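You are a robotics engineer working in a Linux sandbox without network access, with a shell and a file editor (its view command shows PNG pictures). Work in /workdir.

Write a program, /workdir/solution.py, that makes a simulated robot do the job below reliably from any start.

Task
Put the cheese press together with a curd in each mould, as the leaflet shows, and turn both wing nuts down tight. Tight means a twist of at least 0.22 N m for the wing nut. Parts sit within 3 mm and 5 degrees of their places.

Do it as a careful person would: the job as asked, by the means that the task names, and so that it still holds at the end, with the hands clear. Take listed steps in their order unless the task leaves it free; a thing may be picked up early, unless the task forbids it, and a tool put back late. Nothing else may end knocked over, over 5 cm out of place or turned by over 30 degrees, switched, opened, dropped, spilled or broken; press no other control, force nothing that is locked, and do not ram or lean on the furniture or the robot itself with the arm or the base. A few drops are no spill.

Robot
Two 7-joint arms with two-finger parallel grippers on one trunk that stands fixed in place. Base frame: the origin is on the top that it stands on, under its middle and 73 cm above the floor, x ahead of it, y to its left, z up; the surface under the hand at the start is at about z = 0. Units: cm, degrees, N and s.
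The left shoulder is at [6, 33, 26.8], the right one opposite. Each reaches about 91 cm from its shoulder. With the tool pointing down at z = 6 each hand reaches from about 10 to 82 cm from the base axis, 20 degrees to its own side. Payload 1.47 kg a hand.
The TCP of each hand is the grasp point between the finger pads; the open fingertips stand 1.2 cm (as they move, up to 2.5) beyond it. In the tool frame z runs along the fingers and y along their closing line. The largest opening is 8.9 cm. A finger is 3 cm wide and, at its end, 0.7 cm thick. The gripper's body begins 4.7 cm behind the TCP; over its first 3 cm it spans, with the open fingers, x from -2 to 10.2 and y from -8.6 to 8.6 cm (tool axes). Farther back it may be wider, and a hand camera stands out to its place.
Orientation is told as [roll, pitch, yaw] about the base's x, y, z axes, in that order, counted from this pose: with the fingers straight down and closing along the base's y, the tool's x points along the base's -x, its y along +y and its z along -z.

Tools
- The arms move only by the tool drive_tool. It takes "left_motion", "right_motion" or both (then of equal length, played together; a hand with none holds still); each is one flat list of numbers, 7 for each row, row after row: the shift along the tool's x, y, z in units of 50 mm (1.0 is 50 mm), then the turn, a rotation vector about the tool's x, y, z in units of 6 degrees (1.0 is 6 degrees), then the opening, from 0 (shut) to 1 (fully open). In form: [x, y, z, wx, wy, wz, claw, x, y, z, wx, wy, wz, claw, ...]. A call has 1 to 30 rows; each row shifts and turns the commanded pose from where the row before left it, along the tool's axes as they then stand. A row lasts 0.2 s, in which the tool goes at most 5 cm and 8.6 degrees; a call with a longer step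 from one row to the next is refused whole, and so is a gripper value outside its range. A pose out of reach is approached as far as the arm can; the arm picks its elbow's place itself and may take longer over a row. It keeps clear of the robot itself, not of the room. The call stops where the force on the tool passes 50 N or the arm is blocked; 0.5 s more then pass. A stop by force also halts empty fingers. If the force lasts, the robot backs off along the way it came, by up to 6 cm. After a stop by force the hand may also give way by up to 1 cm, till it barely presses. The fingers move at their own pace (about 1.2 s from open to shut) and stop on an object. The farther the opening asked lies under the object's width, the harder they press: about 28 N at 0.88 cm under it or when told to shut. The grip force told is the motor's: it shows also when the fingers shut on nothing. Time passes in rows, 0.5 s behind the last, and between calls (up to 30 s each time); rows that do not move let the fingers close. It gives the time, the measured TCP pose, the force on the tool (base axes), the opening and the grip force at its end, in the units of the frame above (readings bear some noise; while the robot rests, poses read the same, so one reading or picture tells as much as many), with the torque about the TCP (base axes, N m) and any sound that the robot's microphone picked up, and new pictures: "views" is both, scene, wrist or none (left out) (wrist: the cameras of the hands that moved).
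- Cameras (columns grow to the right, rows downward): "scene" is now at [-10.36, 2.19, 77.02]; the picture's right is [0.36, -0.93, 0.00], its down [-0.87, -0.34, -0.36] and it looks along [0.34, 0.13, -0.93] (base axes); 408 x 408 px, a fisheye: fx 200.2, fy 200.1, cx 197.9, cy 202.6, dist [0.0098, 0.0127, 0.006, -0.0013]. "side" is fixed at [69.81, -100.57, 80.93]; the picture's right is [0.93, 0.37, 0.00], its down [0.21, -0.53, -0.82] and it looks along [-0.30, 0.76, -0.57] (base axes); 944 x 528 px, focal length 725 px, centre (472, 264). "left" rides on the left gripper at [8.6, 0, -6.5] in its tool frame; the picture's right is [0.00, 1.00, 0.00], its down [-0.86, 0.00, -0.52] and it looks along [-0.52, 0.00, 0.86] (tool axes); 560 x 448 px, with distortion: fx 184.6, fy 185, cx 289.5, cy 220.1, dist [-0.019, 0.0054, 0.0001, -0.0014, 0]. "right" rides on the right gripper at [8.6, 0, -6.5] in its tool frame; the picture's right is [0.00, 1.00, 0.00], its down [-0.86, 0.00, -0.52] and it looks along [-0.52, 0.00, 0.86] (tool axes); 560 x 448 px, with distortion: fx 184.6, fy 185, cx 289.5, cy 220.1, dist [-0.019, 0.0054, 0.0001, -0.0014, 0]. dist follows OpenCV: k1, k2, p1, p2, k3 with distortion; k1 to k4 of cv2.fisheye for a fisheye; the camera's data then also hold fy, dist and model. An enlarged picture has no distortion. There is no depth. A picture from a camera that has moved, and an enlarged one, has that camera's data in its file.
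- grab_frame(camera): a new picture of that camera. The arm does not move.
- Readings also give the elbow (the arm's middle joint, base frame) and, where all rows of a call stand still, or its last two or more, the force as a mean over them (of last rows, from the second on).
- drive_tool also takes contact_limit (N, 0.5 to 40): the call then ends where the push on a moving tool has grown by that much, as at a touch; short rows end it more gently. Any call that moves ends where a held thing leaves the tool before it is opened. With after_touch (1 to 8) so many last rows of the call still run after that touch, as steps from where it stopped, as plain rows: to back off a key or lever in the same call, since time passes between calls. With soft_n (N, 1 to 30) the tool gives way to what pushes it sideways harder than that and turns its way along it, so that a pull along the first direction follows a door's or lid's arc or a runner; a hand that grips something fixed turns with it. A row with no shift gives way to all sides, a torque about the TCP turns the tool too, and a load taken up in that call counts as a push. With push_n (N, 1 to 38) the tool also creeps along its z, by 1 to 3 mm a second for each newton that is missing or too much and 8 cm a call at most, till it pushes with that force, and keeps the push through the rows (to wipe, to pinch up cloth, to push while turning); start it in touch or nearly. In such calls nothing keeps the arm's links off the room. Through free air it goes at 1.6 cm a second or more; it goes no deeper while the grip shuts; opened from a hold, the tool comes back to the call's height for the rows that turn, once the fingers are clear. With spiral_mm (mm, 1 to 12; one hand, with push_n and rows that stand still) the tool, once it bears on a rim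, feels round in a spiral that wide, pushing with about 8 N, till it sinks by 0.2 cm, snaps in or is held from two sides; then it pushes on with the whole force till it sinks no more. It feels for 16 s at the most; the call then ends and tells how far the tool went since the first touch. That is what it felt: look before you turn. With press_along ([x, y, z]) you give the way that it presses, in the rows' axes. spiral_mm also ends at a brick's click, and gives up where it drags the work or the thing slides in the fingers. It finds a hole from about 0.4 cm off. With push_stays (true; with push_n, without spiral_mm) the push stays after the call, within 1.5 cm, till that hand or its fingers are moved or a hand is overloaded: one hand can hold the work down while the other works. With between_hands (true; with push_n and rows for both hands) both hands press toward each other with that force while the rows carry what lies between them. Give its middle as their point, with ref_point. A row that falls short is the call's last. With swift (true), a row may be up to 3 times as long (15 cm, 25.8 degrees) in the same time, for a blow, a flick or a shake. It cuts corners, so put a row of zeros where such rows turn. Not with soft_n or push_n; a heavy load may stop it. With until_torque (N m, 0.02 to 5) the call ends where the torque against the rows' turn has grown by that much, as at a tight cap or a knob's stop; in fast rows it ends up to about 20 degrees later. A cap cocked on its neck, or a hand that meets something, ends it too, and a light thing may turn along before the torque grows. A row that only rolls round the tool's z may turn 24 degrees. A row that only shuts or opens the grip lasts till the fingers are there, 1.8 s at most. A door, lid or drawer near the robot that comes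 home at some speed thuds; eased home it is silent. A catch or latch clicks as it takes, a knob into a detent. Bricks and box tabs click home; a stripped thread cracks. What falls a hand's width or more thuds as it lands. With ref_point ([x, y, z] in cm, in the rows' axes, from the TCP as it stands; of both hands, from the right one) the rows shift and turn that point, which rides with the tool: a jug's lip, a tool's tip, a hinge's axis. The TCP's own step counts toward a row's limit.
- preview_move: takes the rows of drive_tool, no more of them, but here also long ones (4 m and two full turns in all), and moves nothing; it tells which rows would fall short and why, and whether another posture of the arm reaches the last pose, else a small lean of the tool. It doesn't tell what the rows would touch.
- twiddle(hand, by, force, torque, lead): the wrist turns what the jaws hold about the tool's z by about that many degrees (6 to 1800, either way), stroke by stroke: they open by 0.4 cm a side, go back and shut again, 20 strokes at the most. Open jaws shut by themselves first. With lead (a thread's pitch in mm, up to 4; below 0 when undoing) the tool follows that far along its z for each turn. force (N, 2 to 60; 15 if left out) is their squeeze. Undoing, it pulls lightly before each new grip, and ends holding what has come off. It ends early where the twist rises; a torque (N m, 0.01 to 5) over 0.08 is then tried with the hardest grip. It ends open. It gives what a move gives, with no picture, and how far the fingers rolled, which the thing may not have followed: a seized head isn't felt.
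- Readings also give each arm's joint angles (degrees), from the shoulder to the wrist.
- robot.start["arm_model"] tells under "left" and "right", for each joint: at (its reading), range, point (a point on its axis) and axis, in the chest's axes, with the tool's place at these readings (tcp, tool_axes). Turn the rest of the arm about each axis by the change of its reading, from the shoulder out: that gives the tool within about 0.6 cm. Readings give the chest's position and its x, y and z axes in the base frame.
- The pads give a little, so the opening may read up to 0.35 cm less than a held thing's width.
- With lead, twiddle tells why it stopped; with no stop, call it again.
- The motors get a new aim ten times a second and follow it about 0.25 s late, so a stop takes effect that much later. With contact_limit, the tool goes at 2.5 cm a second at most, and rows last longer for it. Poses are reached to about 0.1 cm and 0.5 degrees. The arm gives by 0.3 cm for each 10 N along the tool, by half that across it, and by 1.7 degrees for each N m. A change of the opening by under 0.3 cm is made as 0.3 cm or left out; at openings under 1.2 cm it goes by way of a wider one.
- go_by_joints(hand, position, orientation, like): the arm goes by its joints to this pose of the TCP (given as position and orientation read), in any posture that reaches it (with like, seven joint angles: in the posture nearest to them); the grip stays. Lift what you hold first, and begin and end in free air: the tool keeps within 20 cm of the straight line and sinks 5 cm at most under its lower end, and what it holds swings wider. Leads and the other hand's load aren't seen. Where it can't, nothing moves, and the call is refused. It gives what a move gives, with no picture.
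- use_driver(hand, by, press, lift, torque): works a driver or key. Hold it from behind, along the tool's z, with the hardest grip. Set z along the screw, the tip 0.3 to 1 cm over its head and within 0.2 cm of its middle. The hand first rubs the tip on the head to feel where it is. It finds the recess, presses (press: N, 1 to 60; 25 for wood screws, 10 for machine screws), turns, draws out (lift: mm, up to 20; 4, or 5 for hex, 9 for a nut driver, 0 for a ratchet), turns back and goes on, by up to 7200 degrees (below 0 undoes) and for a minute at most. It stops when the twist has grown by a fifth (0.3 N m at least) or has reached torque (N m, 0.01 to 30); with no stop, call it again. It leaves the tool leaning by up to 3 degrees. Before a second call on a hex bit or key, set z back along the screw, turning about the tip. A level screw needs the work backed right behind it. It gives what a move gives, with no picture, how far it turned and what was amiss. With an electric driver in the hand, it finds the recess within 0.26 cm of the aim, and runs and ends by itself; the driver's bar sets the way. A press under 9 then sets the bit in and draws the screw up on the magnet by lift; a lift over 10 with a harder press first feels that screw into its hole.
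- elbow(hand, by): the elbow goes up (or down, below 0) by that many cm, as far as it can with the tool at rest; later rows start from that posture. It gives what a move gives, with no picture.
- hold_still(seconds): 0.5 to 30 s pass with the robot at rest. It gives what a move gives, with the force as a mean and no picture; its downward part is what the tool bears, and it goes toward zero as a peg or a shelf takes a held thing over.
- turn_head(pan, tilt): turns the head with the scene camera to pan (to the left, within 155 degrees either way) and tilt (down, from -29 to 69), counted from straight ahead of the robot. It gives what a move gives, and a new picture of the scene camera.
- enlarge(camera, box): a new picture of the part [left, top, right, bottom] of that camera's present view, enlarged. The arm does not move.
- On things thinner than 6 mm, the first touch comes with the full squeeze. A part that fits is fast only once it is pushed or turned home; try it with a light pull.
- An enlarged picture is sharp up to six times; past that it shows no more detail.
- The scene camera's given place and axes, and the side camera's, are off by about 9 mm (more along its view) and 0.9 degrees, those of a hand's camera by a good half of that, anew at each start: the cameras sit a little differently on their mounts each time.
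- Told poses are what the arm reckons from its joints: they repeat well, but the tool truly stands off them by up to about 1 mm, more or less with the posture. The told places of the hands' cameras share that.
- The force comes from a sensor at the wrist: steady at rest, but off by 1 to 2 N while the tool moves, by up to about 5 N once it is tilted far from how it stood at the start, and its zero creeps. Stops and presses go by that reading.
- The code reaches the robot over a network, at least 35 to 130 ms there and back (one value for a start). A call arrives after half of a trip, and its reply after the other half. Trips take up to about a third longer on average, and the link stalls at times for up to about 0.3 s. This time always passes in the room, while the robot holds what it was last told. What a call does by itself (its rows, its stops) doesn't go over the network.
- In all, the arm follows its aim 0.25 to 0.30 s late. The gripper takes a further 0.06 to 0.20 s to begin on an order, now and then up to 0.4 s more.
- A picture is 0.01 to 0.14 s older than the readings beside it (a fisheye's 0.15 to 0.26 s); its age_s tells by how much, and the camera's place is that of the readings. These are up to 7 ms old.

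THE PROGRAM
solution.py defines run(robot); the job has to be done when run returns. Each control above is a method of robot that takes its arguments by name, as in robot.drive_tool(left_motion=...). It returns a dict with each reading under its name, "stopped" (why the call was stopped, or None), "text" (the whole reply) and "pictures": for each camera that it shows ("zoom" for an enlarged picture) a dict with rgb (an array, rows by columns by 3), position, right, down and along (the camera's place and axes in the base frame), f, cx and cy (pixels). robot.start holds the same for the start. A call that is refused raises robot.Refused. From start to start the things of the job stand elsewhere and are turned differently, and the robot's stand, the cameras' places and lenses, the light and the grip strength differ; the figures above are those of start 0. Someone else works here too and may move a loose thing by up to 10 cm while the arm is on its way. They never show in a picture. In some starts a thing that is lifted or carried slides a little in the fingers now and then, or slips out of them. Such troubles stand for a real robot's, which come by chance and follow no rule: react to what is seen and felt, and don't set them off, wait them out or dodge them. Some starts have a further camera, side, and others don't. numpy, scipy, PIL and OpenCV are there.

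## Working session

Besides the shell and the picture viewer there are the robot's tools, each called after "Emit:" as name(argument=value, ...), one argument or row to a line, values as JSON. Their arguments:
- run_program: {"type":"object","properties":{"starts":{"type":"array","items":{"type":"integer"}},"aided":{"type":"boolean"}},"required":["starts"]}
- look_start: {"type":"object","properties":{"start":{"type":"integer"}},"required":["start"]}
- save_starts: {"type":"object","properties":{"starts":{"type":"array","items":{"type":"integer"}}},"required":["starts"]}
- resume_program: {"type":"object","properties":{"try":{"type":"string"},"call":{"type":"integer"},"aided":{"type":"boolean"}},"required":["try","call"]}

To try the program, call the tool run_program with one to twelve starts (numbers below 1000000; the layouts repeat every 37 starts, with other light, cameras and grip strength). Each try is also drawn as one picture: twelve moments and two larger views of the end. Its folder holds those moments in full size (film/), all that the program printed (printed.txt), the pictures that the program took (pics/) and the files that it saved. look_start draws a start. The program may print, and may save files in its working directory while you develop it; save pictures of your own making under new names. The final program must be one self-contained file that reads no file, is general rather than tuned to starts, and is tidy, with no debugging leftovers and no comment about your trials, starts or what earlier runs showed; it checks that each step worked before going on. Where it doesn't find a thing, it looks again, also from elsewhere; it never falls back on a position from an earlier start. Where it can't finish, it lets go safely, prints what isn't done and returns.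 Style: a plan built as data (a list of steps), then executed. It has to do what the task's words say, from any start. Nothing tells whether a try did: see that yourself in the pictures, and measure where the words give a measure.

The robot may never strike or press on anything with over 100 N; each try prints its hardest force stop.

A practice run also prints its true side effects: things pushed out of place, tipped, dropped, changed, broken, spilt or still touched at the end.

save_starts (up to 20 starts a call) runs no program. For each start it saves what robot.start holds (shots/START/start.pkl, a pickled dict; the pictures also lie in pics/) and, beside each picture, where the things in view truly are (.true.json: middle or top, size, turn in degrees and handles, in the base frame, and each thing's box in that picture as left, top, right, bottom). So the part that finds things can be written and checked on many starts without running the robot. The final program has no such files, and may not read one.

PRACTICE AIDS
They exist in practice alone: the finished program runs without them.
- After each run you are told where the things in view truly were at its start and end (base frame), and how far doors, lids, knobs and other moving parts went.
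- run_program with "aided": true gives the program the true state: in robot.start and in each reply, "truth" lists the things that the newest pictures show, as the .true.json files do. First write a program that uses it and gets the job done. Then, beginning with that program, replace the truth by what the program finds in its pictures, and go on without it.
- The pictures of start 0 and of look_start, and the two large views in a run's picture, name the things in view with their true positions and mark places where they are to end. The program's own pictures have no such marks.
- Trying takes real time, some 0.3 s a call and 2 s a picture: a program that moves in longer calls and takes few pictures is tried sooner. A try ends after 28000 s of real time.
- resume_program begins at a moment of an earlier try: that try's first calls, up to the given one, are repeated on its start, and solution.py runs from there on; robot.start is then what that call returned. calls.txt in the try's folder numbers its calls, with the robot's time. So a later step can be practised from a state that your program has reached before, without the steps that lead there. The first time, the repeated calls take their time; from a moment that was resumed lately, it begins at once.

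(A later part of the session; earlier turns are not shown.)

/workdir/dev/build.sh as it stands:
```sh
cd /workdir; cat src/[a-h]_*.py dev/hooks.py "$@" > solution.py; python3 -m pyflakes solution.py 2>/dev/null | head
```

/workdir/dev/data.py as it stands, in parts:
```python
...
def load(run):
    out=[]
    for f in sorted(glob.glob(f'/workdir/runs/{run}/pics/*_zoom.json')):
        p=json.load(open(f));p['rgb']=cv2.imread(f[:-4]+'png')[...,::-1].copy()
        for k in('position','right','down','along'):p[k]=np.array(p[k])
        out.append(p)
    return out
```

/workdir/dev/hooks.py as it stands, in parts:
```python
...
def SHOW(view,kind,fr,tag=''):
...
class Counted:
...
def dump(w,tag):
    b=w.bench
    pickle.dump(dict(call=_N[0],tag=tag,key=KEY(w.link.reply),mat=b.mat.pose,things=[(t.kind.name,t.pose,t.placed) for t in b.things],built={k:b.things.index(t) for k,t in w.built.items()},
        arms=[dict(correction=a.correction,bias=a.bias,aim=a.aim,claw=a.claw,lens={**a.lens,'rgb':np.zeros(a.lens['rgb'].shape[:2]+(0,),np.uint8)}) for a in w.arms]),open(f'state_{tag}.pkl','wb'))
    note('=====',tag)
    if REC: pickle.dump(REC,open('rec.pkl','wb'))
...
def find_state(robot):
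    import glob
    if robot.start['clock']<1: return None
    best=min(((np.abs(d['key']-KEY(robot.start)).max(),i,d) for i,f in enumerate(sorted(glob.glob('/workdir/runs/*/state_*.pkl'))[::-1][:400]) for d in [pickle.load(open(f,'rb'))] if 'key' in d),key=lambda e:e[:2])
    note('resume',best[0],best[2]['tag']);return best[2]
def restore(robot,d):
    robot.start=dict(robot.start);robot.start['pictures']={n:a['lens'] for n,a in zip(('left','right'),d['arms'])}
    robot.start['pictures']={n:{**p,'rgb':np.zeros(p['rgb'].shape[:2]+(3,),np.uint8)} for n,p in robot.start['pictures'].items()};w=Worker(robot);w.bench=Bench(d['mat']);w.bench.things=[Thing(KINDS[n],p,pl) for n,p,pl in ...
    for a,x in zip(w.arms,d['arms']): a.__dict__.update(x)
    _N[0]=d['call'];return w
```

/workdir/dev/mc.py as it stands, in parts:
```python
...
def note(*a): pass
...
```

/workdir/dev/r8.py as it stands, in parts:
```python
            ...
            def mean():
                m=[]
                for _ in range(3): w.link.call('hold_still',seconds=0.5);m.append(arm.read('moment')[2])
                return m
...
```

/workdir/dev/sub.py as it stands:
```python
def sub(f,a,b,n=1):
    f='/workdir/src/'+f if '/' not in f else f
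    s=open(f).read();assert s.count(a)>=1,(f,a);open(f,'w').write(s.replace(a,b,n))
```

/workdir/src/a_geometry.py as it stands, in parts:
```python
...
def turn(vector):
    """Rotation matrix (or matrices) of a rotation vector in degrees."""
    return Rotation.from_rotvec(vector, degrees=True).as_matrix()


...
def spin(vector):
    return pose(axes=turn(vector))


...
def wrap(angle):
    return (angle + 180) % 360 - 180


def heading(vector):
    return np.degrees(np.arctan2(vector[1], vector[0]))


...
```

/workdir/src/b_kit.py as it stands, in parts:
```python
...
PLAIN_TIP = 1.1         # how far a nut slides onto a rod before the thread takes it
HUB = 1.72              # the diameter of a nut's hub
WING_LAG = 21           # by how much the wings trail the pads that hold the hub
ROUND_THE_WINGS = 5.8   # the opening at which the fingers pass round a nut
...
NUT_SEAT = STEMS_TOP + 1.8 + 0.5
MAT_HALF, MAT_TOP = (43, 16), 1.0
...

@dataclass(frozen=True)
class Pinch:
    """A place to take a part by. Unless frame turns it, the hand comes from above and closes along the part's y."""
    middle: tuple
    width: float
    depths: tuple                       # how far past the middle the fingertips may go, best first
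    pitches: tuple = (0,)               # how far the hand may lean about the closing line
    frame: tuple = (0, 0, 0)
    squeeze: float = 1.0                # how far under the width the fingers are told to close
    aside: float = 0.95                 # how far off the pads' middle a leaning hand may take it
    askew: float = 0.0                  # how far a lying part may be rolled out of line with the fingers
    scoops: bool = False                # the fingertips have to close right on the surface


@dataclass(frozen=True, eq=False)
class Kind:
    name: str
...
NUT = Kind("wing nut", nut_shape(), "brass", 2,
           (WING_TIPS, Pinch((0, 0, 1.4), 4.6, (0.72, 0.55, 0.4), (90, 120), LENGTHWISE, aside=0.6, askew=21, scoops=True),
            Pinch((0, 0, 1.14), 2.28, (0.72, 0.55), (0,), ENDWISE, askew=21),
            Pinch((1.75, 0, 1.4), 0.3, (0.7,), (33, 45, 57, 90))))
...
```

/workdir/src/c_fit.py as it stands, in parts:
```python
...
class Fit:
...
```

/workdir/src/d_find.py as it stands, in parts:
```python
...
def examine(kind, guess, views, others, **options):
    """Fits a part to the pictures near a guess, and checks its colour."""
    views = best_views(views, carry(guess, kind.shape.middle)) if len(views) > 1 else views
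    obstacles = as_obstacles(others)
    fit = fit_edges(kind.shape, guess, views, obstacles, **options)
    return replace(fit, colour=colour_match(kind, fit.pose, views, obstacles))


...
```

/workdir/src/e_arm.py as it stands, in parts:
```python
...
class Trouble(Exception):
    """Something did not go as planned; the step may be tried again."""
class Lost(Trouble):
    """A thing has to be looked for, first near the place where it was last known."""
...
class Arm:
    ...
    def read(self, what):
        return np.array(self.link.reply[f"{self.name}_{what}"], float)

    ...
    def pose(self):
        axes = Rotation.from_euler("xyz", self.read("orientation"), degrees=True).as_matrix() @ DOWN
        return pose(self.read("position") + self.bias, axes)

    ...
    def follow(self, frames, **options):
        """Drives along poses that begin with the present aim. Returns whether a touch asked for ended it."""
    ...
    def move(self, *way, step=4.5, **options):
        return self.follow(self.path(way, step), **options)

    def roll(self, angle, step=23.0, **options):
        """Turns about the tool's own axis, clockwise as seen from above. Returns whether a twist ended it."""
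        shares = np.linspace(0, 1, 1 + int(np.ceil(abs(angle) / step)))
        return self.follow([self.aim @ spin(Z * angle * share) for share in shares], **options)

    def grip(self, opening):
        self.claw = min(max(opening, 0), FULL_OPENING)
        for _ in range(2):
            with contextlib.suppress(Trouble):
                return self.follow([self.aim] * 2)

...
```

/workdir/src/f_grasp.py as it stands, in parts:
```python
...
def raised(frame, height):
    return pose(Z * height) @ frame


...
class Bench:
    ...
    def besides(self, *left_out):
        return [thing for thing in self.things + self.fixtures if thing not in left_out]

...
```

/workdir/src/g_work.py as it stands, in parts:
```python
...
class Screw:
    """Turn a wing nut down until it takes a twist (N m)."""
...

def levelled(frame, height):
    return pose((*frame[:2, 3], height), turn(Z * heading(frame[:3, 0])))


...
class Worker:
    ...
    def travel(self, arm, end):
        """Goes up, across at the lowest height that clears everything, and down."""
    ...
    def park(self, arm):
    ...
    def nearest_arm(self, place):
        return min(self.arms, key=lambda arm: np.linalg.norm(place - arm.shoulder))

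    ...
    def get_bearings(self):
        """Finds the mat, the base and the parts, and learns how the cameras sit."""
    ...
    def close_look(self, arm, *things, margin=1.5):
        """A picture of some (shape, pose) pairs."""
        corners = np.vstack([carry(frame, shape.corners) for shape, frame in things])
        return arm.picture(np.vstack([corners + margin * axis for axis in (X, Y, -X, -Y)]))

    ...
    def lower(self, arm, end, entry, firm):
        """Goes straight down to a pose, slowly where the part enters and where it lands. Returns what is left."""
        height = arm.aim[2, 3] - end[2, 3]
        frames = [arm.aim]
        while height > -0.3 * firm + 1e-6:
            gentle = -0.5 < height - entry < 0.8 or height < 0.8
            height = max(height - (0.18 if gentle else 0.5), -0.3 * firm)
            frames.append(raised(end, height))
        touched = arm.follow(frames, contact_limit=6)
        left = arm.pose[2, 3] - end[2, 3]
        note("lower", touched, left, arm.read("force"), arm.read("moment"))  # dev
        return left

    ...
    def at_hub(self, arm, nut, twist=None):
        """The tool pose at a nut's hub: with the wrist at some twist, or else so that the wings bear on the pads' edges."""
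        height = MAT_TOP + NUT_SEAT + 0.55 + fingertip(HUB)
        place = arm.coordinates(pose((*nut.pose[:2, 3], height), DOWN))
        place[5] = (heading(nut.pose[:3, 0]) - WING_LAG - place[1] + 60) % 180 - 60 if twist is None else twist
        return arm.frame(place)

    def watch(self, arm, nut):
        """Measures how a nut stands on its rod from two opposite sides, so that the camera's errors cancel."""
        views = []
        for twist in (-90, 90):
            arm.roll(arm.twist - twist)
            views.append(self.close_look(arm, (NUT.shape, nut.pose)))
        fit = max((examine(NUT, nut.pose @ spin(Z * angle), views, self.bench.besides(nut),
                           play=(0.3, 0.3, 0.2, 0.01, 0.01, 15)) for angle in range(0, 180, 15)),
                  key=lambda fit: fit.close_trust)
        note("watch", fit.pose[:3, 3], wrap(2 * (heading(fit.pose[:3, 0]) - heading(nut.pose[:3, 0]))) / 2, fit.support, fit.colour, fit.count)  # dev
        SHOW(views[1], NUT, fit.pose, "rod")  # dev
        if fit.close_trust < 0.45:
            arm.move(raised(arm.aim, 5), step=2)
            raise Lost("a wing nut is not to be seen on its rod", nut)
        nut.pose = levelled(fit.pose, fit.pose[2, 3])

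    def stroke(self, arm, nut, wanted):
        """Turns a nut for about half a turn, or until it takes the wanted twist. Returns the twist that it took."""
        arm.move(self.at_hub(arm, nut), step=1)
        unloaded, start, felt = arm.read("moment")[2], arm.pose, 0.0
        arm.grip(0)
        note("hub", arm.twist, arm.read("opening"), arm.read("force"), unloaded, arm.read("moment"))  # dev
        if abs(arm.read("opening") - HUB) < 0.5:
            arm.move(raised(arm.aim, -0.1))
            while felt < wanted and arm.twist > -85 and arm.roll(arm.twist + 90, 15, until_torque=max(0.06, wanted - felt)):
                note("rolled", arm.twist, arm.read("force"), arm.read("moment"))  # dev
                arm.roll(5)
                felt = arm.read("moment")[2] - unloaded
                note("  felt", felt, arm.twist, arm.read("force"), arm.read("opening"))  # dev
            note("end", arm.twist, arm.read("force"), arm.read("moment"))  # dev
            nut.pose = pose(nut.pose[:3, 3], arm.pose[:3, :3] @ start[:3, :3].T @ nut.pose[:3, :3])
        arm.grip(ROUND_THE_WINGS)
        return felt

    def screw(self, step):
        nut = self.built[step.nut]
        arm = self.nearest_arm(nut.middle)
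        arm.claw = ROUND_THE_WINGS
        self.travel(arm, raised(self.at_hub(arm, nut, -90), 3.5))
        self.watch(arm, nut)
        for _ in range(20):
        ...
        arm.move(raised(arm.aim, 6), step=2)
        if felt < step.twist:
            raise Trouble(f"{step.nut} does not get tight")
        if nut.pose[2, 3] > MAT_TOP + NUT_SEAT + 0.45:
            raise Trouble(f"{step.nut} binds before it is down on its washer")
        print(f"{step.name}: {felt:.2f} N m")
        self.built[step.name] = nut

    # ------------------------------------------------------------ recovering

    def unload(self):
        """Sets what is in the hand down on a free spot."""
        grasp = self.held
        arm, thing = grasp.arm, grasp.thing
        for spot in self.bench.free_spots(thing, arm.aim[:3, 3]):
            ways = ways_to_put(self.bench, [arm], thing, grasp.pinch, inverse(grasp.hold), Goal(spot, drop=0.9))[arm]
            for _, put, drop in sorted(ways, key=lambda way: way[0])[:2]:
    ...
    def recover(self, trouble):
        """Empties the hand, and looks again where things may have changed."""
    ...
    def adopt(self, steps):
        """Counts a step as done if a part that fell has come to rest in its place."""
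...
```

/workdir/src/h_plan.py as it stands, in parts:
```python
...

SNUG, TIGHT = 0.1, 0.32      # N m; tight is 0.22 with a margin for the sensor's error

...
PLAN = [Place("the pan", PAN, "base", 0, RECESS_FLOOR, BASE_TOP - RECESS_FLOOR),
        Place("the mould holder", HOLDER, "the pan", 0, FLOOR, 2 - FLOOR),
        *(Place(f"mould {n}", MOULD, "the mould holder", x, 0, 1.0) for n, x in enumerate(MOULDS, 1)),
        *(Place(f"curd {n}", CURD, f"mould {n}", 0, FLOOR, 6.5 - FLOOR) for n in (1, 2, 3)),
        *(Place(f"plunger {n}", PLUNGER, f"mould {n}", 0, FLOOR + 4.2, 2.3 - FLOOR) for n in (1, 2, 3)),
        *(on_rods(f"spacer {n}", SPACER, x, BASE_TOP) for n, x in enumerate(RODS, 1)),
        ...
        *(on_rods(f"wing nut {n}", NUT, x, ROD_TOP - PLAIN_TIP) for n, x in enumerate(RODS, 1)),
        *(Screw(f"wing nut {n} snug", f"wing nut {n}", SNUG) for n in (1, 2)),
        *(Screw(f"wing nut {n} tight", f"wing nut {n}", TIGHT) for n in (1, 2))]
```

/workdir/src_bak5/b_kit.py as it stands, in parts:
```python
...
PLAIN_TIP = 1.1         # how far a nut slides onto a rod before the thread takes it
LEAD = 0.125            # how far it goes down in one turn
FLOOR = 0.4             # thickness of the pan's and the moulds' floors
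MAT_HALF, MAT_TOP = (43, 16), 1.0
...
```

```bash
cd /workdir
cat > /tmp/ed.py <<'EOF'
exec(open('dev/sub.py').read())
s=open('src/g_work.py').read()
a=s.index('    def watch(self, arm, nut):');b=s.index('    # ------------------------------------------------------------ recovering')
s=s[:a]+'''    def watch(self, arm, nut):
        """Measures how a nut stands on its rod, from two opposite sides so that the camera's errors cancel."""
        places = []
        for twist in (-90, 90):
            arm.roll(arm.twist - twist)
            view, best = self.close_look(arm, (NUT.shape, nut.pose)), Fit(nut.pose, 0, 0)
            for angle in (0, 15, -15, 30, -30, 45, -45, 60, -60, 75, -75, 90):
                fit = examine(NUT, nut.pose @ spin(Z * angle), [view], self.bench.besides(nut),
                              play=(0.3, 0.3, 0.15, 0.01, 0.01, 15))
                best = max(best, fit, key=lambda fit: fit.close_trust)
                if best.close_trust > 0.8:
                    break
            note("watch", best.pose[:3, 3], wrap(2 * (heading(best.pose[:3, 0]) - heading(nut.pose[:3, 0]))) / 2, best.support, best.colour, best.count)  # dev
            SHOW(view, NUT, best.pose, "rod")  # dev
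            if best.close_trust < 0.45:
                arm.move(raised(arm.aim, 6), step=2)
                raise Lost("a wing nut is not to be seen on its rod", nut)
            places.append(best.pose[:3, 3])
            nut.pose = pose(nut.pose[:3, 3], turn(Z * heading(best.pose[:3, 0])))
        nut.pose[:3, 3] = np.mean(places, axis=0)

    def stroke(self, arm, nut, wanted):
        """Turns a nut by up to half a turn, or until it takes the wanted twist. Returns the angle and that twist."""
        arm.move(self.at_hub(arm, nut), step=1)
        unloaded, start, felt = arm.read("moment")[2], arm.twist, 0.0
        arm.grip(0)
        log = [arm.twist, arm.read("opening"), arm.read("force")]  # dev
        if abs(arm.read("opening") - HUB) < 0.5:
            arm.move(raised(arm.aim, -0.1))
            resists = arm.roll(arm.twist + 90, 20, until_torque=0.12)
            while resists and felt < wanted and arm.twist > -90:
                arm.roll(6)
                felt = arm.read("moment")[2] - unloaded
                log.append(f"{arm.twist:.0f}:{felt:.2f}")  # dev
            nut.pose = nut.pose @ spin(Z * (arm.twist - start))
        note("stroke", self.built["wing nut 2"] is nut, *log, arm.read("moment")[2])  # dev
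        arm.grip(ROUND_THE_WINGS)
        return start - arm.twist, felt

    def screw(self, nut, angle, wanted):
        """Turns a nut down by about an angle, or until it takes the wanted twist. Returns the twist that it took."""
        arm = self.nearest_arm(nut.middle)
        arm.claw = ROUND_THE_WINGS
        self.travel(arm, raised(self.at_hub(arm, nut, -90), 3))
        self.watch(arm, nut)
        for _ in range(3 + angle // 150):
            turned, felt = self.stroke(arm, nut, wanted)
            self.watch(arm, nut)
            angle -= turned
            if angle < 90 or felt >= wanted:
                break
        arm.move(raised(arm.aim, 6), step=2)
        return felt

    def run_down(self, step):
        """Brings a nut close above its washer."""
        nut = self.built[step.nut]
        self.screw(nut, round((nut.pose[2, 3] - MAT_TOP - NUT_SEAT - 0.2) / LEAD * 360), 0.15)
        if nut.pose[2, 3] > MAT_TOP + NUT_SEAT + 0.55:
            raise Trouble(f"{step.nut} does not run down its rod")
        self.built[step.name] = nut

    def tighten(self, step):
        """Gives the nuts half a turn each in turn, so that the bar stays level, until both take the twist."""
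        nuts = [self.built[name] for name in step.nuts]
        for _ in range(8):
            felt = [self.screw(nut, 180, step.twist) for nut in nuts]
            if min(felt) >= step.twist:
                break
        else:
            raise Trouble("the wing nuts do not get tight")
        if max(nut.pose[2, 3] for nut in nuts) > MAT_TOP + NUT_SEAT + 0.5:
            raise Trouble("a wing nut binds before it is down on its washer")
        print("The wing nuts took {:.2f} and {:.2f} N m.".format(*felt))
        self.built[step.name] = nuts[0]

'''+s[b:]
a=s.index('@dataclass(frozen=True)\nclass Screw');b=s.index('def levelled')
s=s[:a]+'''@dataclass(frozen=True)
class RunDown:
    """Turn a wing nut down its rod until it is close above its washer."""
    name: str
    nut: str


@dataclass(frozen=True)
class Tighten:
    """Turn the wing nuts until each takes a twist (N m)."""
    name: str
    nuts: tuple
    twist: float


'''+s[b:]
open('src/g_work.py','w').write(s)
sub('b_kit.py','HUB = 1.72 ','LEAD = 0.125            # how far it goes down in one turn\nHUB = 1.72 ')
sub('h_plan.py','''        *(Screw(f"wing nut {n} snug", f"wing nut {n}", SNUG) for n in (1, 2)),
        *(Screw(f"wing nut {n} tight", f"wing nut {n}", TIGHT) for n in (1, 2))]''','''        *(RunDown(f"running down wing nut {n}", f"wing nut {n}") for n in (2, 1)),
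        Tighten("tightening the wing nuts", ("wing nut 1", "wing nut 2"), TIGHT)]''')
sub('h_plan.py','SNUG, TIGHT = 0.1, 0.32      # N m; tight is 0.22 with a margin for the sensor\'s error','TIGHT = 0.75')
# softer landing for soft parts
sub('g_work.py','touched = arm.follow(frames, contact_limit=6)','touched = arm.follow(frames, contact_limit=3 if self.held.thing.kind.squeezed else 6)')
EOF
python3 /tmp/ed.py && cat > dev/r9.py <<'EOF'
def run(robot):
    global _W
    robot=Counted(robot);d=find_state(robot)
    _W=w=restore(robot,d) if d else Worker(robot)
    try:
        if not d: w.get_bearings();dump(w,'00')
        bad=0;trouble=None
        while bad<10:
            try:
                if trouble: w.recover(trouble)
                trouble=None
                w.adopt(PLAN)
                todo=[(i,s) for i,s in enumerate(PLAN,1) if s.name not in w.built]
                if not todo: note('RESULT done',bad);break
                i,s=todo[0]
                {Place:w.place,RunDown:w.run_down,Tighten:w.tighten}[type(s)](s);dump(w,f'{i:02d}')
            except Trouble as t:
                bad+=1;trouble=t;note('TROUBLE',t);dump(w,f't{bad}')
        for a in w.arms: w.park(a)
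    except Exception: note(traceback.format_exc()[-700:])
    note('real',time.time()-_T0)
EOF
bash dev/build.sh dev/r9.py; grep -a "refit wing nut" runs/025_start*/out.txt | grep -a -B0 "" | awk '{print}' | head -0; python3 - <<'EOF'
import pickle
for s in (1,2,15):
    d=pickle.load(open(f'/workdir/runs/025_start{s}/state_19.pkl','rb'))
    print([(n,p[:3,3].round(2)) for n,p,_ in d['things'] if n=='wing nut'])
EOF
grep -a " nut \[" runs/025_start1/out.txt runs/025_start15/out.txt | sed 's/  */ /g' | awk '{print $(NF-2),$(NF-1),$NF}' | tr '\n' ';'
```

```text
[('wing nut', array([35.68, 18.05, 18.35])), ('wing nut', array([ 35.22, -10.41,  18.35]))]
[('wing nut', array([ 35.61, -10.33,  18.35])), ('wing nut', array([35.6 , 18.04, 18.35]))]
[('wing nut', array([30.53, -5.42, 18.35])), ('wing nut', array([30.76, 23.28, 18.35]))]
0.92 0.97 96;0.92 0.97 96;0.91 0.96 102;0.89 0.99 101;0.90 0.99 101;0.91 0.98 96;0.93 0.96 103;0.91 0.99 101;0.91 0.99 101;0.91 0.98 104;0.90 0.98 105;0.97 0.97 102;18.29 18.21] 117.92;0.91 0.99 98;0.97 0.94 99;18.31 18.15] 179.39;0.91 0.99 97;0.97 0.98 98;18.1 ] 179.32;0.92 0.99 99;0.96 0.98 97;18.31 18.02] 179.55;0.91 0.99 96;0.97 0.94 94;18.33 17.97] -179.38;0.91 0.99 95;0.97 0.98 93;18.31 17.91] 179.44;0.91 0.99 94;0.97 0.97 93;18.32 17.85] -179.44;0.91 0.99 94;0.97 0.98 93;18.3 17.76] -179.72;0.90 0.99 94;0.97 0.96 93;18.33 17.71] -179.48;0.92 0.99 104;0.95 0.99 105;0.96 0.99 105;-10.47 18.25] 50.95;0.96 0.98 104;0.95 0.99 98;-10.46 18.19] 178.18;0.96 0.99 98;0.96 0.99 99;-10.48 18.14] 179.52;0.95 0.97 96;0.95 0.99 95;-10.49 18.05] 179.99;0.95 0.95 96;0.96 0.98 95;-10.5 17.98] 179.48;0.94 0.93 97;0.95 0.98 95;-10.51 17.93] 179.95;0.93 0.94 94;0.95 0.98 94;-10.54 17.84] -179.14;0.94 0.86 89;0.95 0.97 95;-10.54 17.79] 179.07;0.94 0.89 80;0.93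 0.96 96;-10.54 17.71] 178.92;0.94 0.98 95;0.93 0.97 103;0.90 0.99 101;0.90 0.99 101;0.93 0.99 97;0.89 0.96 103;0.90 0.99 101;0.89 0.99 101;0.92 0.96 104;0.94 0.99 100;0.95 0.99 99;-5.39 18.16] 40.64;0.96 0.97 99;0.94 0.99 95;-5.43 18.09] 179.58;0.96 0.99 100;0.96 0.99 96;-5.42 18.04] 179.96;0.94 0.85 91;0.93 0.93 100;-5.48 17.97] -179.40;0.93 0.87 90;0.92 0.91 103;-5.49 17.92] 179.96;0.91 0.86 94;0.93 0.89 105;-5.49 17.86] -179.72;0.91 0.89 98;0.93 0.90 105;-5.53 17.77] -179.65;0.91 0.87 99;0.93 0.89 104;-5.54 17.72] -179.35;0.88 0.99 104;0.90 0.98 105;0.96 0.97 105;18.3 ] 115.21;0.90 0.98 104;0.96 0.98 104;22.93 18.24] 179.13;0.89 0.99 98;0.95 0.97 96;22.94 18.15] -179.79;0.89 0.99 96;0.94 0.98 95;22.92 18.09] 178.96;0.89 0.97 95;0.96 0.97 96;22.93 18.04] -179.46;0.89 0.99 95;0.94 0.98 95;22.92 17.97] 179.29;0.88 0.99 95;0.96 0.97 94;17.9 ] 179.87;0.88 0.99 94;0.94 0.98 95;22.92 17.85] 179.67;0.88 0.97 95;0.93 0.97 94;22.9 17.79] -179.96;0.84 0.98 79;0.93 0.98 95;22.93 17.73] -179.36;
```

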